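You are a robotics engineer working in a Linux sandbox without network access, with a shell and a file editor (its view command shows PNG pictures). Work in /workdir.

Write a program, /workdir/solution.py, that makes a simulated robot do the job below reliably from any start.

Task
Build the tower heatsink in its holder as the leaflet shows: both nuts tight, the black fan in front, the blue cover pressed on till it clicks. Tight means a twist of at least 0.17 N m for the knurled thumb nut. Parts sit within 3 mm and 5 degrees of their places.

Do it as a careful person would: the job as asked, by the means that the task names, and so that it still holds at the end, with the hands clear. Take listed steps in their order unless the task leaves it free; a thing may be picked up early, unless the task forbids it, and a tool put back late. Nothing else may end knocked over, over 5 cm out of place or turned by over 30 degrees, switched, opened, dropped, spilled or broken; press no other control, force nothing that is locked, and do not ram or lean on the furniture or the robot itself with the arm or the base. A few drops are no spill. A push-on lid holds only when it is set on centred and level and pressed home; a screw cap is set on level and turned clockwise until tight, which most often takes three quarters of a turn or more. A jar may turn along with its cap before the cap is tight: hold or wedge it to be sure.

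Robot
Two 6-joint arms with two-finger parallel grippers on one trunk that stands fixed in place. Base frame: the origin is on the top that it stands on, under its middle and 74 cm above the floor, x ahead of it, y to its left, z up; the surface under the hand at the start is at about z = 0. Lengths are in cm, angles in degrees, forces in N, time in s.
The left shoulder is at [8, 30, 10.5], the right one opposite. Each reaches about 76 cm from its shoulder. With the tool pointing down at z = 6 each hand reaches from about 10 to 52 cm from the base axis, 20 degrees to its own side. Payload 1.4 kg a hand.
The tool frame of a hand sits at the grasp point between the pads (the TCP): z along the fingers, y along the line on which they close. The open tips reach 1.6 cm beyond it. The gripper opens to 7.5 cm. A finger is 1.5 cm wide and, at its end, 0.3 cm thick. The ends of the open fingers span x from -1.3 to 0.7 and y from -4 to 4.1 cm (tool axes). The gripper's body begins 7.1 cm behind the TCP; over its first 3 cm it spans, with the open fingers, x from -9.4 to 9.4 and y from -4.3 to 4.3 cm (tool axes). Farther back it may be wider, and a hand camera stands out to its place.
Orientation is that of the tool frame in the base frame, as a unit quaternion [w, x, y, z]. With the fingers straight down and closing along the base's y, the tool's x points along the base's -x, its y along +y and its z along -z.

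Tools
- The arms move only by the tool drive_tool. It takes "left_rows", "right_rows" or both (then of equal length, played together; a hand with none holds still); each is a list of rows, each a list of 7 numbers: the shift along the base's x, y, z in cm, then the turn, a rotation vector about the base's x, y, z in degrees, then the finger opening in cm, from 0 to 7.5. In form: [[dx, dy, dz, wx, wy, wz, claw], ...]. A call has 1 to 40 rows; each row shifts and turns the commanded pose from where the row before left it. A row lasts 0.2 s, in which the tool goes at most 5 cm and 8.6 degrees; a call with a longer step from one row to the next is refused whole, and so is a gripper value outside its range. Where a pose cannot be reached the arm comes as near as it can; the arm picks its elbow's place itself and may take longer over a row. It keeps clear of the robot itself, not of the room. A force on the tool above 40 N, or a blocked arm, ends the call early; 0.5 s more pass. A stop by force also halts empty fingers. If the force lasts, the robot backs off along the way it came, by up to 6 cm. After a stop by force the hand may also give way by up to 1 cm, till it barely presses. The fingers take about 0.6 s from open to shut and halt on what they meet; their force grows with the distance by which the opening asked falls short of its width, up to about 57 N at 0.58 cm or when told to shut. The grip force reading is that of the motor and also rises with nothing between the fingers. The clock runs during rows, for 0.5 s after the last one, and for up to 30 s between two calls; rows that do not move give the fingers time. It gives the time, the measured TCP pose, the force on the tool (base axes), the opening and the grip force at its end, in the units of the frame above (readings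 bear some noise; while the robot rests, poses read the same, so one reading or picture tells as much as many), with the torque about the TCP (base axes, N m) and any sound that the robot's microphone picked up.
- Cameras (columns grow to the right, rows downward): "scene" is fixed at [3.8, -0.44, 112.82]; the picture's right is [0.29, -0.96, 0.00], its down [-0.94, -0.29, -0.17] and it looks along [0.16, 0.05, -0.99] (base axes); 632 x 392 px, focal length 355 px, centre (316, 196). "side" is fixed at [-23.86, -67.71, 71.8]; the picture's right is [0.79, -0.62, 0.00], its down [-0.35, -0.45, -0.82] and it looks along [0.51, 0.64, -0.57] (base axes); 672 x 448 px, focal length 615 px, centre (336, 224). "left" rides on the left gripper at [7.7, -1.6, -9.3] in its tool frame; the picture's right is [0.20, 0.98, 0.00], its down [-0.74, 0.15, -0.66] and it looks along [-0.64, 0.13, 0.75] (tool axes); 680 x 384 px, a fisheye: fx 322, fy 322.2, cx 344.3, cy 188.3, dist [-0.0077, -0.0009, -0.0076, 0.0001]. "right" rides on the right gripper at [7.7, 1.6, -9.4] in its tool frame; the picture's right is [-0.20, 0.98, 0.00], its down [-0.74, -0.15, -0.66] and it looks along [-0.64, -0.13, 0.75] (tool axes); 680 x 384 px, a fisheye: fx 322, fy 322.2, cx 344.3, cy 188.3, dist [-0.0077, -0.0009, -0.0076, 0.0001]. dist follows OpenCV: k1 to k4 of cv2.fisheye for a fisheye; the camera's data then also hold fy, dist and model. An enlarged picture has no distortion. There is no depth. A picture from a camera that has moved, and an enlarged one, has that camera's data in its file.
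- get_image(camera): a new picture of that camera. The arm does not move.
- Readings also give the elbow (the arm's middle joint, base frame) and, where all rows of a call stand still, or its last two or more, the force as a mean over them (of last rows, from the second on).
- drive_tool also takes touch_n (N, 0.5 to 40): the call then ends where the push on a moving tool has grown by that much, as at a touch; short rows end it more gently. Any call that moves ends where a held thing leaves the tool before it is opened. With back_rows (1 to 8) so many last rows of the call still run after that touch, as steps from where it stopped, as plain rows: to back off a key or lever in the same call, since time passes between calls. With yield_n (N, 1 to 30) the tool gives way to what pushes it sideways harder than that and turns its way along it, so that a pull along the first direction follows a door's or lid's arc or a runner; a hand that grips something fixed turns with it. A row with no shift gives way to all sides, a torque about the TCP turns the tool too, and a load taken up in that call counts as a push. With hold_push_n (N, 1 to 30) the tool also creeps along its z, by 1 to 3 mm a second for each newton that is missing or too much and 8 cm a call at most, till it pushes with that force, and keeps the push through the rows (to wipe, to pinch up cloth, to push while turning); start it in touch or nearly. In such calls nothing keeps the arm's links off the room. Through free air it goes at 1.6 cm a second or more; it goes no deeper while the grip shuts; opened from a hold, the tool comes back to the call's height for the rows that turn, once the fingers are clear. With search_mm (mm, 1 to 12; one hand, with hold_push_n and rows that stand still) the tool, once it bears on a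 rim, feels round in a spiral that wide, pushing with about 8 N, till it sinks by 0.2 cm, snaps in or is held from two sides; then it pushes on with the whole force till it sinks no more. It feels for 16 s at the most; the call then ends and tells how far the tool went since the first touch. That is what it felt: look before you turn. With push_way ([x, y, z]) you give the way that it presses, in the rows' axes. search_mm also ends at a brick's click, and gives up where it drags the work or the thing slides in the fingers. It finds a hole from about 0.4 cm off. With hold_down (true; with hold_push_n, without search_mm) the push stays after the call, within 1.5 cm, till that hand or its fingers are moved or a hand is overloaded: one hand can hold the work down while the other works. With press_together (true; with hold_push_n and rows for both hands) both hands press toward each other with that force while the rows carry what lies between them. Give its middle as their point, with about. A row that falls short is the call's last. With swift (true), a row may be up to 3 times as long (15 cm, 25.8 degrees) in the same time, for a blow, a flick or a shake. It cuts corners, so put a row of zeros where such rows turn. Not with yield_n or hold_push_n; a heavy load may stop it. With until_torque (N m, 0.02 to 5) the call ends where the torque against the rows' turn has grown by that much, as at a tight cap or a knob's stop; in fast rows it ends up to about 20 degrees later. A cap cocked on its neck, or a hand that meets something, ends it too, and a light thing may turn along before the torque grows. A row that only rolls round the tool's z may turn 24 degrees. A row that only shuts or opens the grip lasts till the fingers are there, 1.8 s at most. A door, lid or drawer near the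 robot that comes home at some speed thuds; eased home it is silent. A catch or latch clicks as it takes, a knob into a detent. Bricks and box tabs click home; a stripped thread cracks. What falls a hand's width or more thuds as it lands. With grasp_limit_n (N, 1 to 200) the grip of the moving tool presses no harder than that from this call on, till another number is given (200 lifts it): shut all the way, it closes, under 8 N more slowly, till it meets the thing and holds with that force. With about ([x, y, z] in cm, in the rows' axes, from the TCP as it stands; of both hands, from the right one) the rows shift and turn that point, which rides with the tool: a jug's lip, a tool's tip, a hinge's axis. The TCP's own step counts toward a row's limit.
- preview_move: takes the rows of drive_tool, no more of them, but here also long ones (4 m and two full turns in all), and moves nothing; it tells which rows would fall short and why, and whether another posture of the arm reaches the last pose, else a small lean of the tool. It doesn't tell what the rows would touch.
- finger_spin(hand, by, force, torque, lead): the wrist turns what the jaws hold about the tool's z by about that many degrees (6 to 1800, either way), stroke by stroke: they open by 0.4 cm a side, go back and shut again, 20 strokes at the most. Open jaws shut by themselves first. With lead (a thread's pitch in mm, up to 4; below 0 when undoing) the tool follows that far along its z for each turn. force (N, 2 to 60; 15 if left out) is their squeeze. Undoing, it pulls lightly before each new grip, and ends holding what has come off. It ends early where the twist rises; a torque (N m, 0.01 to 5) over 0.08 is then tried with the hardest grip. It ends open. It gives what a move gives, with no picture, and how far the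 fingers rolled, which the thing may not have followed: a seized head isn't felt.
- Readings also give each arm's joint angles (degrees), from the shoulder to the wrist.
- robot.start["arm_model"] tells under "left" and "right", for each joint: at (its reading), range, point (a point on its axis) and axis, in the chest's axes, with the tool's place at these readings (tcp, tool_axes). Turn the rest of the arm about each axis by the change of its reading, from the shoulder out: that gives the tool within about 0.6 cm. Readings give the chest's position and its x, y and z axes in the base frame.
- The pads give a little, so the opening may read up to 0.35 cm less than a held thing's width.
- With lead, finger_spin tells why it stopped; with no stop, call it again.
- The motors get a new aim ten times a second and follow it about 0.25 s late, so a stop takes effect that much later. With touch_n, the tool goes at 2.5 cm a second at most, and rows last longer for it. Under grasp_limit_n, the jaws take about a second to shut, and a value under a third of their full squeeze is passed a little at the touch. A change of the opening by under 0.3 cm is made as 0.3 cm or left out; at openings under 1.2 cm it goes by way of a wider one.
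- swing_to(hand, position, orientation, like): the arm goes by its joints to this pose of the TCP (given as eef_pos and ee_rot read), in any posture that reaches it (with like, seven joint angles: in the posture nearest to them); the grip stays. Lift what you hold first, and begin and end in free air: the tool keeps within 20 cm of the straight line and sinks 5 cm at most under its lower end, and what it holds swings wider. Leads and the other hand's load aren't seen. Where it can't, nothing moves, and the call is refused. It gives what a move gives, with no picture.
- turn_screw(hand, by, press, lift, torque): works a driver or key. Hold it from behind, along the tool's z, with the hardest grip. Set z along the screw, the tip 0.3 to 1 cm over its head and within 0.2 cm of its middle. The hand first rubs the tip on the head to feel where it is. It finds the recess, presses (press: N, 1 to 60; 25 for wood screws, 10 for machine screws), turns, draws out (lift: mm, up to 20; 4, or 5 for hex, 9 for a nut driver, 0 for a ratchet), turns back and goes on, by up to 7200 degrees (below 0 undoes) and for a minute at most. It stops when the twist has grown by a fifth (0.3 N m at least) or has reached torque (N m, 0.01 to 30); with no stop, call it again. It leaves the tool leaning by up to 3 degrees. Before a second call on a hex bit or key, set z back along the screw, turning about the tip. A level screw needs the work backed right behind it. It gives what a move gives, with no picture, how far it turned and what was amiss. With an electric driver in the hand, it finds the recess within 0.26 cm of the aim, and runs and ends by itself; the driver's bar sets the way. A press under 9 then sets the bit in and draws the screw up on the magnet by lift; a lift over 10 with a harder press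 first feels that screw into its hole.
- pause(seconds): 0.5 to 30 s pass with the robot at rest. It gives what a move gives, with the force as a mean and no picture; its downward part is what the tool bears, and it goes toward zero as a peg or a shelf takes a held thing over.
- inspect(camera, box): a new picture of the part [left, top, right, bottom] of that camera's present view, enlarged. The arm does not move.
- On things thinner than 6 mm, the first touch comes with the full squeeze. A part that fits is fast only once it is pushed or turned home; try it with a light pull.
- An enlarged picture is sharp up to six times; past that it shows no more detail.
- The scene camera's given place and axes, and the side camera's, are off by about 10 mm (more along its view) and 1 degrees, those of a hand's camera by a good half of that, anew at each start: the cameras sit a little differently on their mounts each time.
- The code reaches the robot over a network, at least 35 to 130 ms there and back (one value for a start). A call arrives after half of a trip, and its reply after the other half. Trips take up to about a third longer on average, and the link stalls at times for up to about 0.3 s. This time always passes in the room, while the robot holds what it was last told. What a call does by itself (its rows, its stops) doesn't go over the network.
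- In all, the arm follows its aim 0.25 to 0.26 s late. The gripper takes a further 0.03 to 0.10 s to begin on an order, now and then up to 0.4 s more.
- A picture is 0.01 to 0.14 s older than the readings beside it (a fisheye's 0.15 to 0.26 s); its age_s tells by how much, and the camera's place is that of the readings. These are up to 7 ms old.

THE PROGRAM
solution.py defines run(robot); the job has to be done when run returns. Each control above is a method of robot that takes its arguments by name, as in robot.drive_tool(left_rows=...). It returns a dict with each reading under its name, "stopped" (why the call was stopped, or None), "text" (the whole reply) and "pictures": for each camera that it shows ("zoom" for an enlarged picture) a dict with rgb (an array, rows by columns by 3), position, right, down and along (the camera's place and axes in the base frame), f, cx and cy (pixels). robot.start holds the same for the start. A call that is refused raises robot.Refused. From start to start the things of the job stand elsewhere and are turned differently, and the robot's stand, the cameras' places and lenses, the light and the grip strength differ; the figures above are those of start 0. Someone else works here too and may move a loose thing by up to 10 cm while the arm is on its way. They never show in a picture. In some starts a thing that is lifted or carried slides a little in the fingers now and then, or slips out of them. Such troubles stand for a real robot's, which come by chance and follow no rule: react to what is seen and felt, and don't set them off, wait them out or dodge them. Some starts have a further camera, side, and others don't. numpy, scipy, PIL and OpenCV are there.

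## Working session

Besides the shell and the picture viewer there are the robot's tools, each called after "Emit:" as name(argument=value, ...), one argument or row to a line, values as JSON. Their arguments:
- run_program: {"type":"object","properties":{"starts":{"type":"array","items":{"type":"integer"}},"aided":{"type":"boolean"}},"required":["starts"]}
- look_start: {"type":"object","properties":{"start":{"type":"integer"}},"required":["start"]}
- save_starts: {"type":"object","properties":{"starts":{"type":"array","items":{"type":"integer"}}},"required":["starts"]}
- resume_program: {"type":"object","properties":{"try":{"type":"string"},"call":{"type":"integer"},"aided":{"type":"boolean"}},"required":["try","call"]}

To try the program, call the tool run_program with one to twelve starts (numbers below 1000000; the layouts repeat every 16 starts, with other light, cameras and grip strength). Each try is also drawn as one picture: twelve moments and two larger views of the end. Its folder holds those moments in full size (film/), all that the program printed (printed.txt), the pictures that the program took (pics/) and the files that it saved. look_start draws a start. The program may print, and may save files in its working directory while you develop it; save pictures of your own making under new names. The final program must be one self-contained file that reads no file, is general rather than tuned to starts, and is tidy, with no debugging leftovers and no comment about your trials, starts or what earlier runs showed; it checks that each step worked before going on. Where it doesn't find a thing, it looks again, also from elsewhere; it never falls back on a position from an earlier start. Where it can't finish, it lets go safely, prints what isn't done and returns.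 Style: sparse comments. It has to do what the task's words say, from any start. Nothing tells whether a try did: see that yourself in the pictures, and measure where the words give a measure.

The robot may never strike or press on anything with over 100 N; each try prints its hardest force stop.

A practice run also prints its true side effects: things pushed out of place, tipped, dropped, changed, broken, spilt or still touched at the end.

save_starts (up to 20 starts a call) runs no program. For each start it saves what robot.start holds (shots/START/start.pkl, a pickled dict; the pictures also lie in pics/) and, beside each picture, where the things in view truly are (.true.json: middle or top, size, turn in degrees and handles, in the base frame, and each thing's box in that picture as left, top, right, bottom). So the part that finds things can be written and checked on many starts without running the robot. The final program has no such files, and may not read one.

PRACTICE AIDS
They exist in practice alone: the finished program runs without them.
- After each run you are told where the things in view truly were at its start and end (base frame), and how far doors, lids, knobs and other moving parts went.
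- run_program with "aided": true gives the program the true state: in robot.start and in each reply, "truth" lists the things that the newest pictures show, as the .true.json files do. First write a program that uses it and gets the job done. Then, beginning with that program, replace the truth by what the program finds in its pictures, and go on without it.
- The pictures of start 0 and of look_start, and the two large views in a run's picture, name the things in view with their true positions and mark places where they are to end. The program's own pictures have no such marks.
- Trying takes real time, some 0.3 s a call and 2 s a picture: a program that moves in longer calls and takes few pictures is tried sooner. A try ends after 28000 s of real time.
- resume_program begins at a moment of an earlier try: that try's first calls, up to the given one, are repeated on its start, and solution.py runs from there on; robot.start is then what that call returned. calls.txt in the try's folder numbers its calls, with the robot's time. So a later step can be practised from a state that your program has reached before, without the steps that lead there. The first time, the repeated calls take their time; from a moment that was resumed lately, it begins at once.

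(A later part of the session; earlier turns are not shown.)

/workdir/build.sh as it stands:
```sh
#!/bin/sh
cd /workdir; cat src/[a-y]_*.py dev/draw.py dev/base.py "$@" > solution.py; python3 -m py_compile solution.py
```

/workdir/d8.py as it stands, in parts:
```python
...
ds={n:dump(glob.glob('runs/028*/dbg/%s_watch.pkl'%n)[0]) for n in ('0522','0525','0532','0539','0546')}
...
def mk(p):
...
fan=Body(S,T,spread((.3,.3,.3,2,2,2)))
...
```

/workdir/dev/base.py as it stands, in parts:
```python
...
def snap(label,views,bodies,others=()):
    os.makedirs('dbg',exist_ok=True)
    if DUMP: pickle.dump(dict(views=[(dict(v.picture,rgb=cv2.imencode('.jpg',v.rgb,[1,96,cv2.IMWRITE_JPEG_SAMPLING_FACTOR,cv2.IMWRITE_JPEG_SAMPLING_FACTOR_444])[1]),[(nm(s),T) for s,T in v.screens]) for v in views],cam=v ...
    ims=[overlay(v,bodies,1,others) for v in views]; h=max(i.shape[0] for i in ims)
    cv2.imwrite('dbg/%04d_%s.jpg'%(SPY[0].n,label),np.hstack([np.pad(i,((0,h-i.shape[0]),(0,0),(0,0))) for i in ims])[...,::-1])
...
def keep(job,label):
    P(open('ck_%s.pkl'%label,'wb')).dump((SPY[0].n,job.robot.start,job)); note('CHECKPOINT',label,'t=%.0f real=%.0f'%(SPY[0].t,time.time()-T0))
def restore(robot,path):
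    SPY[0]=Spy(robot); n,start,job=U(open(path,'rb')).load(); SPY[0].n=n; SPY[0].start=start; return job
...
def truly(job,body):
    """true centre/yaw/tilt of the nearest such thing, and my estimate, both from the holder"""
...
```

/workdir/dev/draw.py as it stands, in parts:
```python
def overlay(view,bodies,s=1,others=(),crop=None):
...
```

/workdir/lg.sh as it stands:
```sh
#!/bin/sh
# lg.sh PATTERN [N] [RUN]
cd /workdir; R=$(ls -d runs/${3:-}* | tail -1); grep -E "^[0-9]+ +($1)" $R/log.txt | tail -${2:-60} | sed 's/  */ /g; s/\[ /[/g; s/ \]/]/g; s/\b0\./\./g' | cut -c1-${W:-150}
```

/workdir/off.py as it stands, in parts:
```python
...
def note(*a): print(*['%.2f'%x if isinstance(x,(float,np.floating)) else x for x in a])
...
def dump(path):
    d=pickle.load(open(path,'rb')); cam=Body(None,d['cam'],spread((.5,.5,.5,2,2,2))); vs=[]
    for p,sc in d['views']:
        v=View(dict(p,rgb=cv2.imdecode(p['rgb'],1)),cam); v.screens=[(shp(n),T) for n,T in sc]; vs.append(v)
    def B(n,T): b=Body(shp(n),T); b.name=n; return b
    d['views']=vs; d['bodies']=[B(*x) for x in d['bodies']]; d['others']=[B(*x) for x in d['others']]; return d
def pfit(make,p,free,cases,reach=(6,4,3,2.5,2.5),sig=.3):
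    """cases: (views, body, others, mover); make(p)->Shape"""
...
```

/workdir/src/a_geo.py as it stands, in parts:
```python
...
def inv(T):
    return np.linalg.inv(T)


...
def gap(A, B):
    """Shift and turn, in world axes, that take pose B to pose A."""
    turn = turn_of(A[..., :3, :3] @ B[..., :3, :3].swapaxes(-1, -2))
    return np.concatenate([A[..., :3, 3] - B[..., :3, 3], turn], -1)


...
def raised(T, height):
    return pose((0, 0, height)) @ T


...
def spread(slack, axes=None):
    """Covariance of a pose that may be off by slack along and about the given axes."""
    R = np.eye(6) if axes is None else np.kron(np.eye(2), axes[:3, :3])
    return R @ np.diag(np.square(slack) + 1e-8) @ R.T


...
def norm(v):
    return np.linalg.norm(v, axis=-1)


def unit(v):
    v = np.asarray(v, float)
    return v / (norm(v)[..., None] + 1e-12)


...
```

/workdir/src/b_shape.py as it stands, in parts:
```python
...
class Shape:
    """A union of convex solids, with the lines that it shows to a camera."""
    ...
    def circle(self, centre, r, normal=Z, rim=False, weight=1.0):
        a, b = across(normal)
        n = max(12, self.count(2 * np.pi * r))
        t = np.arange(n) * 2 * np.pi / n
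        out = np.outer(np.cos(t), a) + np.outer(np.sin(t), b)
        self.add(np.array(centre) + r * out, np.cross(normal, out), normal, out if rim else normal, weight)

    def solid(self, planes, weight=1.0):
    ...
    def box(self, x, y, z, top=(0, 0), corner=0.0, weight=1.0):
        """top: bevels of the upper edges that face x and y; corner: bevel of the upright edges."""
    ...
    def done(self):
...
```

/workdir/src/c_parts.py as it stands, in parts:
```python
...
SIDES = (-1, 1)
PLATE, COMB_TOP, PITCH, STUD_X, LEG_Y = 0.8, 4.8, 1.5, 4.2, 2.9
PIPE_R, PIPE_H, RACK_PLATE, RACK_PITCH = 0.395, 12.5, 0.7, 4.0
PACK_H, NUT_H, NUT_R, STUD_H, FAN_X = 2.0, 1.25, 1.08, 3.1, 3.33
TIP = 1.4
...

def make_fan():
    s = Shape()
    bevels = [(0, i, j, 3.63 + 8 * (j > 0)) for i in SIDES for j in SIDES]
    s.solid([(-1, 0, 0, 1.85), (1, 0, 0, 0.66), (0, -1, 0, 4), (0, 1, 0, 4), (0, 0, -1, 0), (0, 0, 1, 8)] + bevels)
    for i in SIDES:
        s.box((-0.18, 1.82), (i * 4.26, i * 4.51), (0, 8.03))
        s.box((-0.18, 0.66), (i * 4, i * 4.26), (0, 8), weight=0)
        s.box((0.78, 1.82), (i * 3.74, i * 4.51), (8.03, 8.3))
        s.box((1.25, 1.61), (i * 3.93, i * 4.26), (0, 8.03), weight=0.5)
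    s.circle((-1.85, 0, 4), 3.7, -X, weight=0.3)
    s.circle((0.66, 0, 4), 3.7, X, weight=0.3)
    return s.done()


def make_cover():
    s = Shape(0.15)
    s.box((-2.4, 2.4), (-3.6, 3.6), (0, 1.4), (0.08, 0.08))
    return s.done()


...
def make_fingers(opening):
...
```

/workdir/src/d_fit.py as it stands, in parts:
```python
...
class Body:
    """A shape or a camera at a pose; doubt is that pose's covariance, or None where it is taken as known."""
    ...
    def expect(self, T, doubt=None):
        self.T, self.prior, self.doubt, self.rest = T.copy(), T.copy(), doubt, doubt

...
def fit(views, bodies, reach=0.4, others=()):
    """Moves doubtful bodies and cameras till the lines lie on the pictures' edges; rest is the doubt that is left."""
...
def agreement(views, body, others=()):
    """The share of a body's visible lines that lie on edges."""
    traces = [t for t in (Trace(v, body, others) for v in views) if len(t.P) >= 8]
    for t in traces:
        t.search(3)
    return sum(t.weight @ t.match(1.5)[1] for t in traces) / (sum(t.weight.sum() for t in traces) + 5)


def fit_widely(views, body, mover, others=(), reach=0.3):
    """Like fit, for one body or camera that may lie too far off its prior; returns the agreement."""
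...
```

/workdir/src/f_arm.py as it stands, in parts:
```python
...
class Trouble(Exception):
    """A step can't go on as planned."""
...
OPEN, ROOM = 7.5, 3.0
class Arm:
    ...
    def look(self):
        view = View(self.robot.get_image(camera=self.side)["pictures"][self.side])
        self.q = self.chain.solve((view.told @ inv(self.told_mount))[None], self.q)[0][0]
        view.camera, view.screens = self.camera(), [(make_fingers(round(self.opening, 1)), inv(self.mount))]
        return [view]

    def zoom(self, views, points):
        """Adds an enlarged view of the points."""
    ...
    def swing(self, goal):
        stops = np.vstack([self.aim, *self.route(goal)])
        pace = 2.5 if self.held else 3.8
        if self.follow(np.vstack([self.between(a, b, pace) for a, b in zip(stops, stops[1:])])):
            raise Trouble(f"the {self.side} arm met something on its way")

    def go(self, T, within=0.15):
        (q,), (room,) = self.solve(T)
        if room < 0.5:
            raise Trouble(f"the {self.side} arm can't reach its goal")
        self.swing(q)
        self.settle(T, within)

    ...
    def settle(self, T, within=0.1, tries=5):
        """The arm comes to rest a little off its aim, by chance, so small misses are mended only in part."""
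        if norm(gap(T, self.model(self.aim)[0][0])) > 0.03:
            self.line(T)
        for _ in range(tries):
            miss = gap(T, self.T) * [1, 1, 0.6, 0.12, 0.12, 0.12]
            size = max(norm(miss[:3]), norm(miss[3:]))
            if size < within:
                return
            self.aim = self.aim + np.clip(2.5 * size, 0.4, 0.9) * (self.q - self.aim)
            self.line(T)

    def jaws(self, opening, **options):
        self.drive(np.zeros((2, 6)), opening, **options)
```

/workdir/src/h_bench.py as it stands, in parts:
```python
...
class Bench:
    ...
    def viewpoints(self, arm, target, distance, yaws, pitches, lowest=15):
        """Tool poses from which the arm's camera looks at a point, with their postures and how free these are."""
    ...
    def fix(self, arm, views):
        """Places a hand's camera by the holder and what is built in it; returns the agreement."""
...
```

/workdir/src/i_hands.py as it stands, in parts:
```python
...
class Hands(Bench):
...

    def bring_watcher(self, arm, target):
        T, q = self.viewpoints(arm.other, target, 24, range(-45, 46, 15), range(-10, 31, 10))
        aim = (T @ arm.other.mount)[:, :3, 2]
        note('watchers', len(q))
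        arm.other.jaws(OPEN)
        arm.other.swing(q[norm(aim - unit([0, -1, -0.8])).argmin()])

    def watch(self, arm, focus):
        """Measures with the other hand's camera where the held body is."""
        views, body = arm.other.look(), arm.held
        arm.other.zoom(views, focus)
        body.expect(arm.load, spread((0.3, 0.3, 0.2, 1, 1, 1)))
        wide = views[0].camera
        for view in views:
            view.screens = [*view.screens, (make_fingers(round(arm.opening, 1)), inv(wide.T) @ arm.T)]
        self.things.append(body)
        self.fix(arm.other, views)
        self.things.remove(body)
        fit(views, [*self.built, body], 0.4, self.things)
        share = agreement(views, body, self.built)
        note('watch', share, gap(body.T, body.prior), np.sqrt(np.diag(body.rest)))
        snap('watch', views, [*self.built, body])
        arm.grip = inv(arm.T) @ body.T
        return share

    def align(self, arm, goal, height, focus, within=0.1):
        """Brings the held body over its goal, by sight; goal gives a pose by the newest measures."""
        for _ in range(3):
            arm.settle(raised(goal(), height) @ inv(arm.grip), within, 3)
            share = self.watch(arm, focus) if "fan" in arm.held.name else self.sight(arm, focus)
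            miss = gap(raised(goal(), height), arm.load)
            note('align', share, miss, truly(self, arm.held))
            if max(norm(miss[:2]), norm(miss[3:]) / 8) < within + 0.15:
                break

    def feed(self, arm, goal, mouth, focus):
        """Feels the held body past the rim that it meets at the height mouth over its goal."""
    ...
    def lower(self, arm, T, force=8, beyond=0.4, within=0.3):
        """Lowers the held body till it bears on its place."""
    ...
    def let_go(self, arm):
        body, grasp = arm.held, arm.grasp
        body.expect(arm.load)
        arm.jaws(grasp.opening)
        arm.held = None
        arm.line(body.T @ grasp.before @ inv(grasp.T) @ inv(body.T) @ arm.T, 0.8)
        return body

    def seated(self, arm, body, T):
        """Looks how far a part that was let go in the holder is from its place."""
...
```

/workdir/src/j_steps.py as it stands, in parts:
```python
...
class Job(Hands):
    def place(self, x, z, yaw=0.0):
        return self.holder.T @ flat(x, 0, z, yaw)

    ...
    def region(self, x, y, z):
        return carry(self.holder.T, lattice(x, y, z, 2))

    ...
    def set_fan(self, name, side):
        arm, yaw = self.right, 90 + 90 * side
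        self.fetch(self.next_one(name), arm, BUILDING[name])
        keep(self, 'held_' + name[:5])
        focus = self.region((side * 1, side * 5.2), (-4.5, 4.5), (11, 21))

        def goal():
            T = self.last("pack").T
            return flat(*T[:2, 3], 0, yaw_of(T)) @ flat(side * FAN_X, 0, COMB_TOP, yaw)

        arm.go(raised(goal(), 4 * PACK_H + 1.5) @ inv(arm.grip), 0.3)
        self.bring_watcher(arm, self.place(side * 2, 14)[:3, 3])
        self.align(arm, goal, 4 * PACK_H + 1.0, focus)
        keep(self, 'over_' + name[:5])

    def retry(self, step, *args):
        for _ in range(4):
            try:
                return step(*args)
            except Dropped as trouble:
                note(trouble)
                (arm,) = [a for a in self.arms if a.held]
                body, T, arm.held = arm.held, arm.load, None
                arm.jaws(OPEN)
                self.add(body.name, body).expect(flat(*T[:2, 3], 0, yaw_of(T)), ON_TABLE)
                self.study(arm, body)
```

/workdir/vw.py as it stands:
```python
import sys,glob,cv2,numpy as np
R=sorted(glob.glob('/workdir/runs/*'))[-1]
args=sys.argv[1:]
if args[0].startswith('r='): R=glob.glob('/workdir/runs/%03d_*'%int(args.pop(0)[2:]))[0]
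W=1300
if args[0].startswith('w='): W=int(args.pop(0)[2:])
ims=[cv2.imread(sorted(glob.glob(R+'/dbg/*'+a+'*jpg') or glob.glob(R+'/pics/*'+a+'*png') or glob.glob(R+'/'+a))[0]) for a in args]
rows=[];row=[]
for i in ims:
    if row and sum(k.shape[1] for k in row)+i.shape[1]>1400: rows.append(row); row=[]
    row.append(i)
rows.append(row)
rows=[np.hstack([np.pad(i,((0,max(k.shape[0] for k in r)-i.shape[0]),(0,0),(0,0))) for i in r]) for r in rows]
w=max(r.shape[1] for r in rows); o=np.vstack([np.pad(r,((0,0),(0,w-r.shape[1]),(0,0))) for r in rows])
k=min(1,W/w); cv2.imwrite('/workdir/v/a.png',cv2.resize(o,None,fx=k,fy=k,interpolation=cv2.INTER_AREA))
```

View /workdir/v/a.png

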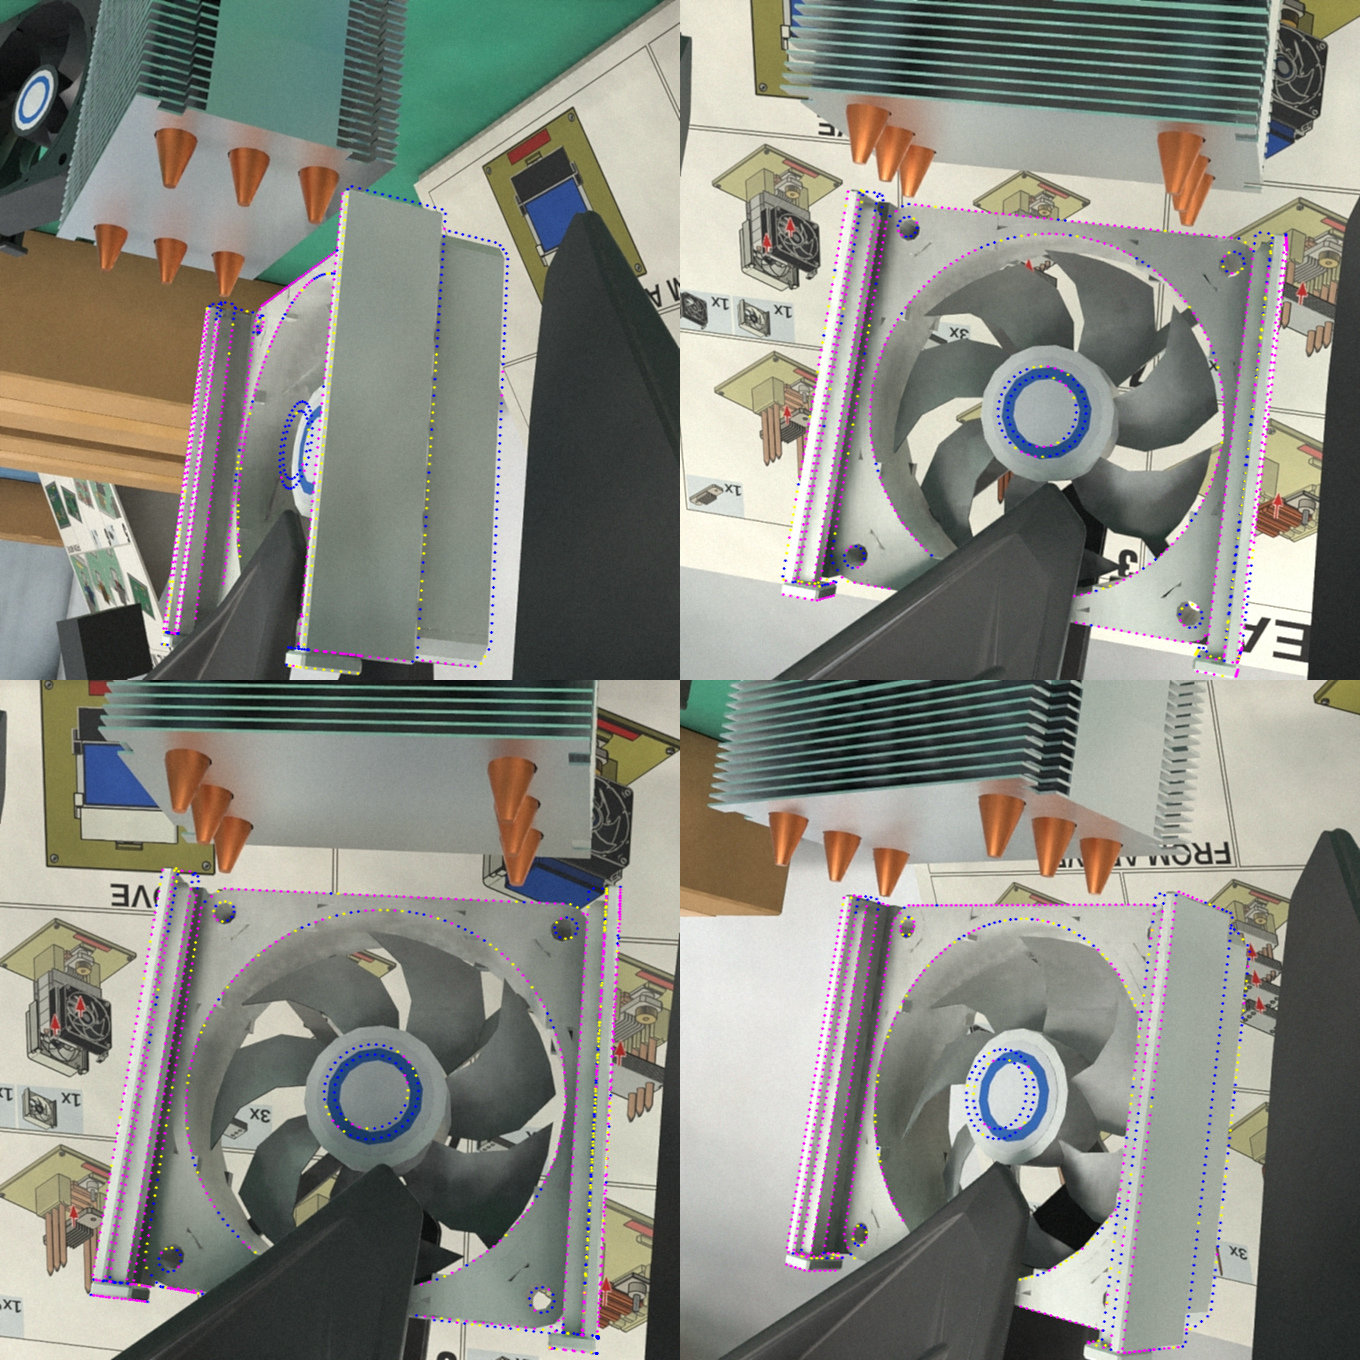

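```bash
cd /workdir && cat >> d8.py <<'E'
p['gx']=.36
cases=[]
for d in ds.values():
    b=Body(mk(p),fan.T,spread((.3,.3,.3,2,2,2))); cases.append((d['views'][1:],b,[],b))
free=[k for k in p if k not in('W','H','b')]
p=pfit(mk,p,free,cases,reach=(8,6,4,3,2.5,2.5))
p=pfit(mk,p,free+['W'],cases,reach=(3,2.5,2.5))
for c in cases: print(gap(c[1].T,T))
ims=[overlay(c[0][0],[c[1]]) for c in cases]
cv2.imwrite('v/a.png',np.vstack([np.hstack(ims[:2]),np.hstack(ims[3:5])])[...,::-1])
pickle.dump(p,open('v/fanp.pkl','wb'))
E
python3 d8.py | tail -12
```

```text
count g2
count g2
count g2
count g2
count g2
agree [0.61 0.64 0.55 0.64 0.6 ]
{'xo': '1.823+-0.099', 'xi': '0.701+-0.098', 'ro': '-0.148+-0.098', 'ri': '1.810+-0.098', 'ry': '4.270+-0.007', 'rY': '4.513+-0.007', 'r0': '0.013+-0.012', 'rH': '8.046+-0.008', 'sx': '0.630+-0.184', 'sX': '1.834+-0.116', 'sy': '3.768+-0.019', 'sY': '4.466+-0.028', 'sH': '8.303+-0.008', 'bx': '1.270+-0.098', 'bX': '1.632+-0.098', 'by': '3.934+-0.007', 'b0': '0.061+-0.035', 'hy': '3.445+-0.007', 'hz': '3.447+-0.006', 'hr': '0.225+-0.004', 'R': '3.699+-0.006', 'gx': '0.360+-0.300', 'g1': '0.720+-0.300', 'g2': '0.920+-0.300', 'W': '3.982+-0.008'}
[ 0.1  -0.12 -0.   -0.19 -0.11  0.52]
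[ 0.1   0.03 -0.    0.23  0.16  0.63]
[ 0.07  0.02 -0.02  0.16  0.05 -0.08]
[ 0.09 -0.   -0.02  0.25 -0.    0.63]
[ 0.09  0.   -0.03  0.25  0.04  0.64]
```

View /workdir/v/a.png

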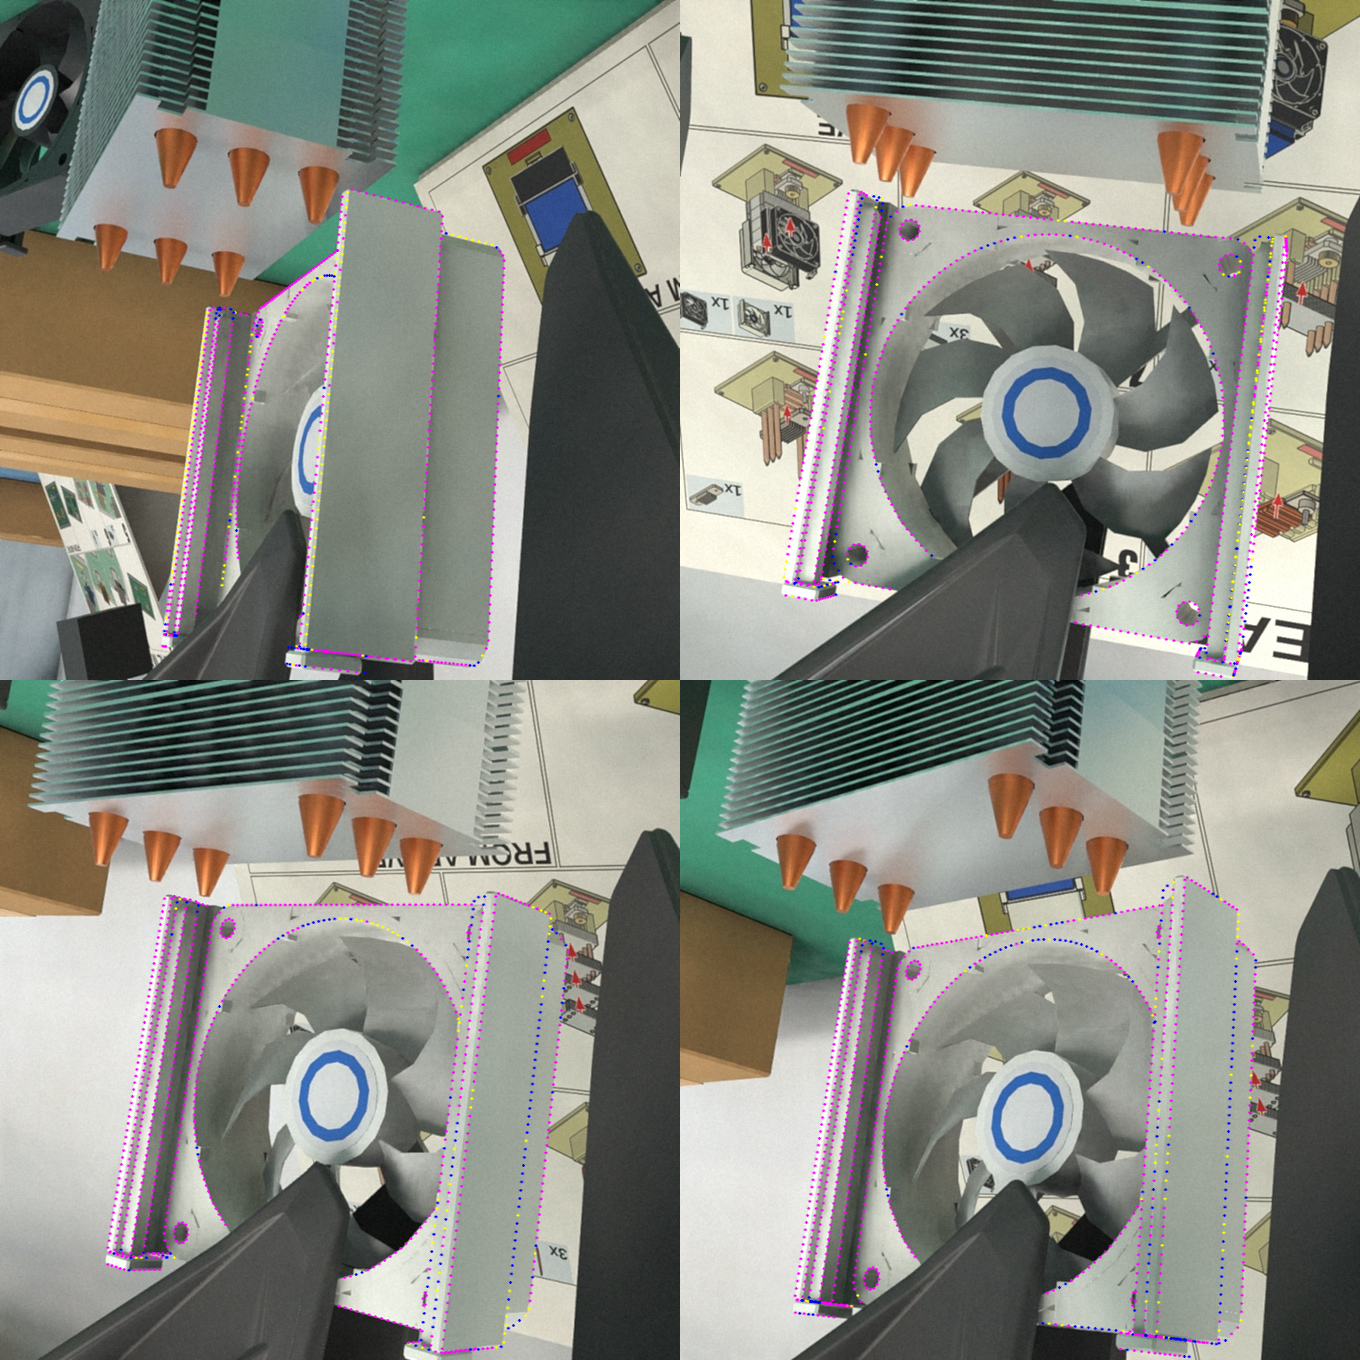

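```bash
cd /workdir && tail -22 runs/028*/solution.py; ./lg.sh "." 40 028; cat runs/025*/calls.txt | sed -n '480,490p' | cut -c1-120
```

```text
    T=next((a.T@a.grip for a in job.arms if a.held is body),body.T); T=inv(h)@T
    c=carry(T,(body.shape.low+body.shape.high)/2)
    ts=[t for t in tr if TRUE[body.name] in t['name']]
    if not ts: return 'unseen'
    t=min(ts,key=lambda t:norm(t['centre']-H-c))
    return 'TRUE %s yaw %s tilt %s | mine %s %.1f %.1f'%(t['centre']-H,t['yaw'],t['tilt'],c,wrap(yaw_of(T)-90,180),tilt_of(T))
DUMP=True
def nm(s): return next((k for k,v in SHAPES.items() if v is s),None) or round(2*(s.lines[:,1].max()-FINGER[-1,4]),1)
def run(robot):
    j=restore(robot,'/workdir/runs/025_start3/ck_pack3.pkl'); arm=j.right; self=j
    j.retry(j.set_fan,'white fan',1)
    eye=j.left; target=j.place(2,14)[:3,3]
    Ts,qs=[],[]
    for far in (20,25,30):
        T,q=j.viewpoints(eye,target,far,range(-60,61,15),range(-10,61,10)); Ts+=list(T); qs+=list(q)
    aim=(np.array(Ts)@eye.mount)[:,:3,2]; az=np.degrees(np.arctan2(aim[:,1],aim[:,0])); el=np.degrees(np.arcsin(-aim[:,2]))
    note(len(qs),sorted(set(zip((az/10).round().astype(int).tolist(),(el/10).round().astype(int).tolist()))))
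    focus = self.region((1, 5.2), (-4.5, 4.5), (11, 21))
    for a,e in ((-10,5),(-10,35),(-45,10),(-45,40)):
        k=np.hypot(az-a,el-e).argmin(); eye.swing(qs[k]); j.watch(arm,focus); note('view',az[k],el[k],truly(j,arm.held))
        for y in (-4,4):
            v=eye.look(); eye.zoom(v,j.region((1.5,2.5),(y-.3,y+.3),(13,14.5))); snap('rib',v[1:],[])
486 relay white fan right .48 [14. -3.] -120.00
489 study white fan 1.60 .73 [-.02 -.06 -. -. -. -.59]
491 study white fan 1.60 .62 [-.09 -.07 -. -. . .54]
493 grasp miss [.08 -. -.07 -.09 -.32 .]
494 width 2.43 2.51
496 grip white fan .53 [-.1 -.04 .08 -.09 -.01 .09] .55 [-.12 -.06 .1 .05 -.1 .16]
498 lower True [-.14 .02 .06 .73 .54 .01] [-.6 .5 3.2]
501 study white fan 1.60 .80 [-.09 -.04 -. -. . .19]
504 study white fan 1.60 .79 [-.07 -.06 -. -. . -.17]
506 study white fan 1.60 .67 [-.11 .11 -. -. . .41] .62 [-.72 .45 -. -. . .26]
509 grasp miss [-.06 .01 .1 -.22 -.15 -.18]
510 width 2.45 2.51
512 grip white fan .55 [-.04 .06 -.07 -.15 .03 .62] .62 [-.1 .1 -.06 -.52 -.57 .65]
512 CHECKPOINT held_white t=1237 real=47
513 watchers 5
519 fix left .17 .66 [.01 -.03 -.02 -. -. .06]
519 watch .57 [.14 -.36 -.02 .41 .12 .1] [.03 .05 .03 .2 .16 .15]
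519 align .57 [-.15 .43 .05 -.15 -.01 -.23] TRUE [3.4 -.2 18.] yaw 90.0 tilt 0 | mine [3.49 -.4 17.9] -90.0 .2
522 fix left .11 .67 [-. -.01 -.01 -.01 -.01 .02]
522 watch .57 [. -. -.01 -.06 .08 .04] [.03 .05 .03 .19 .15 .14]
522 align .57 [.01 -.07 .08 -.29 -.12 -.46] TRUE [3.2 .3 18.] yaw 90.0 tilt 0 | mine [3.33 .07 17.87] -89.7 .3
522 CHECKPOINT over_white t=1257 real=73
522 49 [(-9, -1), (-9, 0), (-9, 1), (-7, -1), (-7, 0), (-7, 1), (-7, 2), (-6, -1), (-6, 0), (-6, 1), (-6, 2), (-4, -1), (-4, 0), (-4, 1), (-4, 2), (-3
525 fix left .16 .53 [-.06 -.05 .06 -.01 .13 -.07]
525 watch .40 [.32 -.06 -.04 -.08 .11 1.23] [.06 .03 .02 .18 .53 .31]
525 view -13.40 9.33 TRUE [3.2 .3 17.9] yaw 90.0 tilt 0 | mine [3.66 .02 17.83] -88.5 .3
532 fix left .15 .53 [.02 -.01 .05 -.06 .02 -.02]
532 watch .39 [-.25 .05 .04 -.02 .52 1.3] [.05 .03 .02 .14 .29 .28]
532 view -13.06 19.25 TRUE [3.2 .3 17.9] yaw 90.0 tilt 0 | mine [3.44 .06 17.87] -87.2 .8
539 fix left .17 .47 [-.01 -.04 -.03 .01 .07 -.08]
539 watch .47 [-.13 .22 .02 .1 -.63 -1.68] [.04 .04 .02 .17 .23 .19]
539 view -43.40 9.33 TRUE [3.2 .3 17.9] yaw 90.0 tilt 0 | mine [3.27 .27 17.88] -88.9 .3
546 fix left .15 .45 [-.02 -.03 -. -.09 .02 -.07]
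546 watch .43 [.1 -.06 -.05 -.08 -.1 -.82] [.04 .04 .03 .17 .21 .19]
546 view -43.06 19.25 TRUE [3.2 .3 17.9] yaw 90.0 tilt 0 | mine [3.37 .22 17.83] -89.7 .2
480 1175.6 s drive_tool
481 1177.6 s drive_tool
482 1180.7 s drive_tool
483 1181.9 s drive_tool
484 1183.5 s drive_tool
485 1183.6 s get_image
486 1183.8 s inspect
```

```bash
cd /workdir && grep -h -i -E "sound|thud|click" runs/02[0-9]*/moves.txt | cut -c1-260 | head -5
python3 - <<'E'
import re
s=open('src/c_parts.py').read()
a=s.index('def make_fan():'); b=s.index('def make_cover():')
s=s[:a]+'''def make_fan():
    s = Shape()
    bevels = [(0, i, j, 3.62 + 8 * (j > 0)) for i in SIDES for j in SIDES]
    s.solid([(-1, 0, 0, 1.82), (1, 0, 0, 0.7), (0, -1, 0, 3.99), (0, 1, 0, 3.99), (0, 0, -1, 0), (0, 0, 1, 8)] + bevels)
    for i, x in zip(SIDES, (-1.82, 0.7)):
        s.box((-0.15, 1.81), (i * 4.27, i * 4.51), (0, 8.04))
        s.box((-0.15, 0.7), (i * 3.99, i * 4.27), (0, 8), weight=0)
        s.box((0.7, 1.83), (i * 3.76, i * 4.48), (8.04, 8.3))
        s.box((1.27, 1.63), (i * 3.93, i * 4.27), (0.06, 8.04), weight=0.5)
        s.circle((x, 0, 4), 3.7, i * X, weight=0.6)
        for y, z in itertools.product((-3.445, 3.445), repeat=2):
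            s.circle((x, y, 4 + z), 0.225, i * X, weight=1.5)
    return s.done()


'''+s[b:]
s=s.replace("4.2, 3.1, 3.33","X").replace("1.08, 3.1, 3.33","1.08, 3.1, 3.35")
open('src/c_parts.py','w').write(s)

s=open('src/i_hands.py').read()
a=s.index('    def bring_watcher'); b=s.index('    def align')
s=s[:a]+'''    def bring_watcher(self, arm, target):
        found = [self.viewpoints(arm.other, target, far, range(-45, 46, 15), range(0, 61, 10)) for far in (21, 25)]
        T, q = (np.concatenate(part) for part in zip(*found))
        if not len(q):
            raise Trouble(f"the {arm.other.side} camera finds no place to watch from")
        aim = (T @ arm.other.mount)[:, :3, 2]
        note('watchers', len(q), aim[norm(aim - unit([1, -0.9, -0.35])).argmin()])
        arm.other.jaws(OPEN)
        arm.other.swing(q[norm(aim - unit([1, -0.9, -0.35])).argmin()])

    def watch(self, arm, focus):
        """Measures with the other hand's camera where the held body is."""
        views, body = arm.other.look(), arm.held
        arm.other.zoom(views, focus)
        camera = views[0].camera
        for view in views:
            view.screens = [*view.screens, (make_fingers(round(arm.opening, 1)), inv(camera.T) @ arm.T)]
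        body.expect(arm.load, spread((0.25, 0.25, 0.25, 1, 1, 1)))
        self.things.append(body)
        self.fix(arm.other, views)
        self.things.remove(body)
        doubt, camera.doubt = camera.doubt, None
        fit_widely(views[1:], body, body, self.built)
        camera.doubt = doubt
        fit(views, [*self.built, body], 0.1, self.things)
        share = agreement(views, body, self.built)
        note('watch', share, gap(body.T, body.prior), np.sqrt(np.diag(body.rest)))
        snap('watch', views, [*self.built, body])
        arm.grip = inv(arm.T) @ body.T
        return share

'''+s[b:]
open('src/i_hands.py','w').write(s)

s=open('src/f_arm.py').read()
old=s[s.index('        for _ in range(tries):\n            miss = gap(T, self.T)'):s.index('            self.aim = self.aim + np.clip')]
new='''        before = np.inf
        for _ in range(tries):
            miss = gap(T, self.T) * [1, 1, 0.6, 0.12, 0.12, 0.12]
            size = max(norm(miss[:3]), norm(miss[3:]))
            if size < within or size > max(0.8 * before, 0.22):
                return
            before = size
'''
s=s.replace(old,new)
open('src/f_arm.py','w').write(s)

s=open('src/j_steps.py').read()
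a=s.index("        arm.go(raised(goal(), 4 * PACK_H + 1.5)"); b=s.index('    def retry')
s=s[:a]+'''        arm.go(raised(goal(), 4 * PACK_H + 1.5) @ inv(arm.grip), 0.3)
        self.bring_watcher(arm, self.place(side * 2, 15)[:3, 3])
        self.feed(arm, goal, 4 * PACK_H, focus)
        keep(self, 'in_' + name[:5])
        self.lower(arm, raised(goal(), 2.7), beyond=0)
        self.watch(arm, self.region((side * 1, side * 5.2), (-4.5, 4.5), (7, 16)))
        note(truly(self, arm.held))
        self.seated(arm.other, self.let_go(arm), self.place(side * FAN_X, COMB_TOP, yaw))
        keep(self, 'done_' + name[:5])

'''+s[b:]
open('src/j_steps.py','w').write(s)
E
cat > dev/t2.py <<'E'
def run(robot):
    j=restore(robot,'/workdir/runs/025_start3/ck_pack3.pkl')
    j.retry(j.set_fan,'white fan',1)
    j.retry(j.set_fan,'black fan',-1)
E
./build.sh dev/t2.py; grep -n "FAN_X =" src/c_parts.py
(for i in $(seq 1 12); do sleep 15; top -b -n1 | head -12 | tail -6 | cut -c1-100; echo; done > /tmp/top.txt 2>&1 &)
```

```text
7:PACK_H, NUT_H, NUT_R, STUD_H, FAN_X = 2.0, 1.25, 1.08, 3.1, 3.35
```

Emit:
resume_program(
  try="025_start3",
  call=486,
  aided=true,
)

```text
start 3: the program crashed; ended at 1357 s after 108 calls; force stops 0; side effects: tw fan rear is still touched; picture: runs/030_start3/film.png
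truly, at the start (base frame, cm): copper base block middle [28.2, 19.4, 1.6], turned 58.0 degrees; looped heat pipe middle [40.6, 18.5, 7.0], turned -90.0 degrees; looped heat pipe middle [44.4, 18.5, 7.0], turned -90.0 degrees; looped heat pipe middle [48.4, 18.5, 7.0], turned -90.0 degrees; clamp bar middle [60.1, 26.3, 0.9], turned -110.0 degrees; fin pack middle [18.6, -14.3, 1.0], turned 95.0 degrees; fin pack middle [23.1, -40.1, 1.0], turned -98.0 degrees; fin pack middle [16.2, -1.3, 1.0], turned -49.0 degrees; fin pack middle [36.5, -43.7, 1.0], turned -40.0 degrees; slide-on fan middle [35.1, -26.2, 4.2], turned -116.0 degrees; slide-on fan middle [44.8, -31.8, 4.2], turned -128.0 degrees; knurled thumb nut middle [25.6, -1.1, 0.7], turned -63.0 degrees; knurled thumb nut middle [33.5, 6.2, 0.7], turned -114.0 degrees; top cover middle [45.5, 1.7, 0.7], turned -105.0 degrees; carton middle [48.0, 43.5, 4.5], turned 0.0 degrees; tower heatsink leaflet middle [62.2, -10.5, 13.3], turned -91.0 degrees
truly, at the end (base frame, cm): copper base block middle [37.0, -10.5, 2.4], turned 89.0 degrees; looped heat pipe middle [38.5, -10.5, 7.6], turned -90.0 degrees; looped heat pipe middle [37.0, -10.5, 7.6], turned -90.0 degrees; looped heat pipe middle [35.5, -10.5, 7.6], turned -90.0 degrees; clamp bar middle [37.0, -10.5, 3.1], turned 89.0 degrees; fin pack middle [37.0, -10.5, 5.8], turned 90.0 degrees; fin pack middle [37.0, -10.5, 9.8], turned 90.0 degrees; fin pack middle [37.0, -10.5, 7.8], turned -90.0 degrees; fin pack middle [37.0, -10.4, 11.8], turned 90.0 degrees; slide-on fan middle [35.1, -26.2, 4.2], turned -116.0 degrees; slide-on fan middle [40.1, -10.3, 17.7], turned 90.0 degrees; knurled thumb nut middle [32.8, -10.4, 3.7], turned -69.0 degrees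; knurled thumb nut middle [41.2, -10.6, 3.7], turned 79.0 degrees; top cover middle [45.5, 1.7, 0.7], turned -105.0 degrees; tower heatsink leaflet middle [62.2, -10.5, 13.3], turned -91.0 degrees
Traceback (most recent call last):
  File "solution.py", line 1775, in run
    j.retry(j.set_fan,'white fan',1)
    ~~~~~~~^^^^^^^^^^^^^^^^^^^^^^^^^
  File "solution.py", line 1696, in retry
    return step(*args)
  File "solution.py", line 1685, in set_fan
    self.feed(arm, goal, 4 * PACK_H, focus)
    ~~~~~~~~~^^^^^^^^^^^^^^^^^^^^^^^^^^^^^^
  File "solution.py", line 1505, in feed
    raise Trouble(f"the {arm.held.name} doesn't go in")
<run_path>.Trouble: the white fan doesn't go in
```

```bash
cd /workdir && ./lg.sh "watch|align|feed" 80; cat /tmp/top.txt | head -30
```

```text
524 watchers 28 [.69 -.64 -.33]
531 watch .50 [.19 -.09 -.08 -.02 .09 -.42] [.04 .04 .03 .15 .19 .19]
531 align .50 [-.16 .22 .09 .15 -.41 .61] TRUE [3.4 -.1 17.4] yaw 89.0 tilt 0 | mine [3.49 -.15 17.36] 89.4 .4
534 watch .52 [.04 -.08 . .07 .07 -.14] [.04 .04 .03 .15 .18 .18]
534 align .52 [-.06 .11 .06 -.09 -.2 .1] TRUE [3.3 . 17.5] yaw 90.0 tilt 0 | mine [3.37 -.07 17.39] 89.9 .2
540 feed [. . 7.5] [-.09 .05 -.18 .23 -.15 -.06] [1.82 -.86 7.65]
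541 feed [.09 -.05 7.5] [-.06 .05 -.19 .34 -.11 .05] [-.69 -.7 4.88]
542 feed [.09 -.05 7.5] [-.06 .06 -.19 .34 -.11 .05] [-.74 -.64 5.12]
543 feed [.16 -.21 7.5] [.04 -.08 -.16 .35 .01 -.25] [.01 -.57 4.09]
544 feed [.2 -.04 7.5] [-.04 .06 -.16 .24 .21 -.09] [-1.74 -1.18 2.98]
545 feed [.1 -.12 7.5] [-.03 .03 -.15 .34 .16 -.19] [1.4 -.31 6.]
546 feed [.26 -.23 7.5] [.05 -.08 -.17 .42 .15 -.37] [-2.59 -.54 3.74]
547 feed [.17 .01 7.5] [-.04 .11 -.21 .42 .24 -.16] [-.88 -1.73 5.23]
548 feed [.12 -.27 7.5] [.02 .01 -.16 .57 .15 -.37] [1.7 -.31 7.59]
553 watch .52 [-.03 . .04 -.25 .07 .06] [.04 .04 .02 .14 .18 .17]
553 align .52 [-. .05 -.09 .27 .1 -.14] TRUE [3.2 .1 17.6] yaw 90.0 tilt 1 | mine [3.29 .03 17.54] -89.7 .3
557 feed [. . 7.5] [.05 .04 -.12 .16 -.41 -.15] [1.66 -.85 7.41]
558 feed [-.05 -.04 7.5] [.05 .05 -.13 .26 -.67 -.16] [1.5 -.38 7.51]
559 feed [-.15 -.04 7.5] [.04 .06 -.11 .3 -.62 -.06] [1.44 -.46 7.1]
560 feed [-.18 -.2 7.5] [.05 -. -.09 .33 -.74 -.19] [1.93 -.29 7.07]
561 feed [-.16 -.11 7.5] [.04 .07 -.09 .51 -.78 -.11] [.69 .14 5.48]
562 feed [-.34 -.2 7.5] [.03 .06 -.1 .62 -1.03 -.13] [1.61 -.57 8.27]
563 feed [-.23 -.35 7.5] [.09 -.05 -.07 .62 -.97 -.28] [-1.91 .26 1.87]
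564 feed [-.37 -.14 7.5] [-.01 .09 -.06 .66 -.99 -.02] [1.76 -.02 8.04]
565 feed [-.44 -.39 7.5] [.03 -.03 -.05 1.03 -1.36 .] [2.41 .32 8.05]
569 watch .50 [-.01 -.06 .03 -.14 -.02 .02] [.04 .04 .02 .14 .18 .17]
569 align .50 [-.12 -.01 -.14 -.17 .56 -.09] TRUE [3.3 .2 17.7] yaw 90.0 tilt 1 | mine [3.37 .07 17.59] -89.7 .6
571 feed [. . 7.5] [-.02 .06 -.11 .09 -.27 .03] [1.69 -.22 7.46]
572 feed [.02 -.06 7.5] [-.02 .05 -.11 .13 -.24 -.04] [1.34 -.58 7.63]
573 feed [-.01 -.06 7.5] [-.02 .06 -.1 .2 -.47 -.13] [1.4 -.52 7.49]
574 feed [.01 -.22 7.5] [.07 -.06 -.08 .2 -.47 -.14] [1.39 -.27 6.41]
575 feed [.02 -.06 7.5] [. .07 -.13 .27 -.33 -.25] [-1.88 -.51 3.64]
576 feed [-.12 -.16 7.5] [-.01 .06 -.13 .35 -.47 -.13] [1.25 -.45 8.58]
577 feed [.02 -.31 7.5] [.1 -.06 -.1 .43 -.48 -.31] [-2.02 .17 2.29]
578 feed [-.12 -.08 7.5] [-.04 .11 -.11 .48 -.61 -.01] [1.91 -.37 8.17]
579 feed [-.17 -.36 7.5] [.05 -.05 -.09 .64 -.55 -.16] [1.46 .13 7.44]
582 watch .50 [.01 -.04 .01 -.28 .16 -.] [.03 .04 .02 .14 .18 .16]
582 align .50 [-.04 -.04 -.04 .19 .12 -.05] TRUE [3.2 .2 17.6] yaw 90.0 tilt 0 | mine [3.32 .12 17.49] -89.7 .2
585 feed [. . 7.5] [-.05 .05 -.09 .09 -.28 -.18] [1.51 -.93 7.8]
586 feed [.05 -.05 7.5] [-. .02 -.1 .17 -.21 -.16] [-.96 -1.05 4.77]
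587 feed [-. -.02 7.5] [-. .03 -.1 .17 -.21 -.16] [-.73 -.55 4.9]
588 feed [.01 -.14 7.5] [-.01 -.01 -.08 .17 -.36 -.22] [1.61 -.59 7.59]
589 feed [.09 -.03 7.5] [-.02 .06 -.1 .17 -.35 -.21] [-1.81 -.86 3.81]
590 feed [-.03 -.11 7.5] [-. .02 -.08 .35 -.48 -.35] [1.58 .17 7.34]
591 feed [.11 -.22 7.5] [.06 -.05 -.08 .28 -.19 -.41] [-2.25 -.09 1.53]
592 feed [. -. 7.5] [-.04 .11 -.09 .35 -.24 -.08] [.65 -1.23 6.93]
593 feed [-.05 -.27 7.5] [.01 -.03 -.08 .46 -.37 -.39] [.91 -.16 5.1]
  PID USER      PR  NI    VIRT    RES    SHR S  %CPU  %MEM     TIME+ COMMAND
    1 root      10 -10   66536  14388   9984 S   0.0   0.4   0:38.41 process_a+
    2 root      20   0       0      0      0 S   0.0   0.0   0:00.00 kthreadd
    3 root      20   0       0      0      0 S   0.0   0.0   0:00.00 pool_work+
    4 root       0 -20       0      0      0 I   0.0   0.0   0:00.00 kworker/R+
    5 root       0 -20       0      0      0 I   0.0   0.0   0:00.00 kworker/R+

  PID USER      PR  NI    VIRT    RES    SHR S  %CPU  %MEM     TIME+ COMMAND
    1 root      10 -10   66544  14392   9984 S   0.0   0.4   0:38.45 process_a+
    2 root      20   0       0      0      0 S   0.0   0.0   0:00.00 kthreadd
    3 root      20   0       0      0      0 S   0.0   0.0   0:00.00 pool_work+
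    4 root       0 -20       0      0      0 I   0.0   0.0   0:00.00 kworker/R+
    5 root       0 -20       0      0      0 I   0.0   0.0   0:00.00 kworker/R+

  PID USER      PR  NI    VIRT    RES    SHR S  %CPU  %MEM     TIME+ COMMAND
    1 root      10 -10   66544  14392   9984 S   0.0   0.4   0:38.48 process_a+
    2 root      20   0       0      0      0 S   0.0   0.0   0:00.00 kthreadd
    3 root      20   0       0      0      0 S   0.0   0.0   0:00.00 pool_work+
    4 root       0 -20       0      0      0 I   0.0   0.0   0:00.00 kworker/R+
    5 root       0 -20       0      0      0 I   0.0   0.0   0:00.00 kworker/R+

  PID USER      PR  NI    VIRT    RES    SHR S  %CPU  %MEM     TIME+ COMMAND
    1 root      10 -10   67040  14888   9984 S   0.0   0.4   0:38.53 process_a+
    2 root      20   0       0      0      0 S   0.0   0.0   0:00.00 kthreadd
    3 root      20   0       0      0      0 S   0.0   0.0   0:00.00 pool_work+
    4 root       0 -20       0      0      0 I   0.0   0.0   0:00.00 kworker/R+
    5 root       0 -20       0      0      0 I   0.0   0.0   0:00.00 kworker/R+

  PID USER      PR  NI    VIRT    RES    SHR S  %CPU  %MEM     TIME+ COMMAND
 4928 agent     20   0  491196 105476  55888 R   5.0   2.6   0:12.30 python3.13
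```

```bash
cd /workdir && python3 vw.py 0534_watch 0582_watch; grep -n -E "^(53[5-9]|54[0-2]) " runs/030*/moves.txt | cut -c1-200
```

```text
62:535 drive t1275 r n3 d[-0.05  0.09 -0.25 -0.07 -0.07  0.16] c0.00  -> p[ 40.91 -10.25  20.1 ] F[ 2.15 -0.03  0.19] M[ 0.03  0.   -0.01] o2.43 g53  
63:536 drive t1276 r n3 d[-0.03 -0.02  0.01 -0.09 -0.04 -0.08] c0.00  -> p[ 40.76 -10.33  20.08] F[2.19 0.27 0.11] M[-0.02  0.03  0.01] o2.43 g53  
64:537 drive t1278 r n3 d[ 0.03  0.02  0.01 -0.09 -0.06 -0.02] c0.00  -> p[ 40.86 -10.27  20.25] F[-1.02 -0.48 -1.53] M[0. 0. 0.] o2.43 g53  
65:538 drive t1279 r n3 d[-0.01 -0.01 -0.05 -0.14  0.07 -0.08] c0.00  -> p[ 40.85 -10.23  20.27] F[-0.05 -0.09 -0.55] M[ 0.01  0.05 -0.01] o2.43 g53  
66:539 drive t1280 r n3 d[-0.   -0.02 -0.06 -0.09  0.11 -0.1 ] c0.00  -> p[ 40.85 -10.23  20.27] F[-0.03 -0.46 -0.63] M[0.02 0.04 0.02] o2.43 g53  
67:540 drive t1282 r n7 d[ 0.    0.01 -0.75  0.   -0.   -0.  ] c0.00  -> p[ 40.74 -10.27  19.69] F[ 1.82 -0.86  7.65] M[-0.39  0.17  0.01] o2.43 g53  
69:541 drive t1283 r n3 d[ 0.09 -0.05 -0.   -0.    0.    0.  ] c0.00  -> p[ 40.77 -10.28  19.68] F[-0.69 -0.7   4.88] M[-0.35  0.15  0.02] o2.43 g53  
71:542 drive t1285 r n3 d[ 0.01 -0.   -0.   -0.    0.    0.  ] c0.00  -> p[ 40.77 -10.27  19.68] F[-0.74 -0.64  5.12] M[-0.33  0.12  0.01] o2.43 g53  
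```

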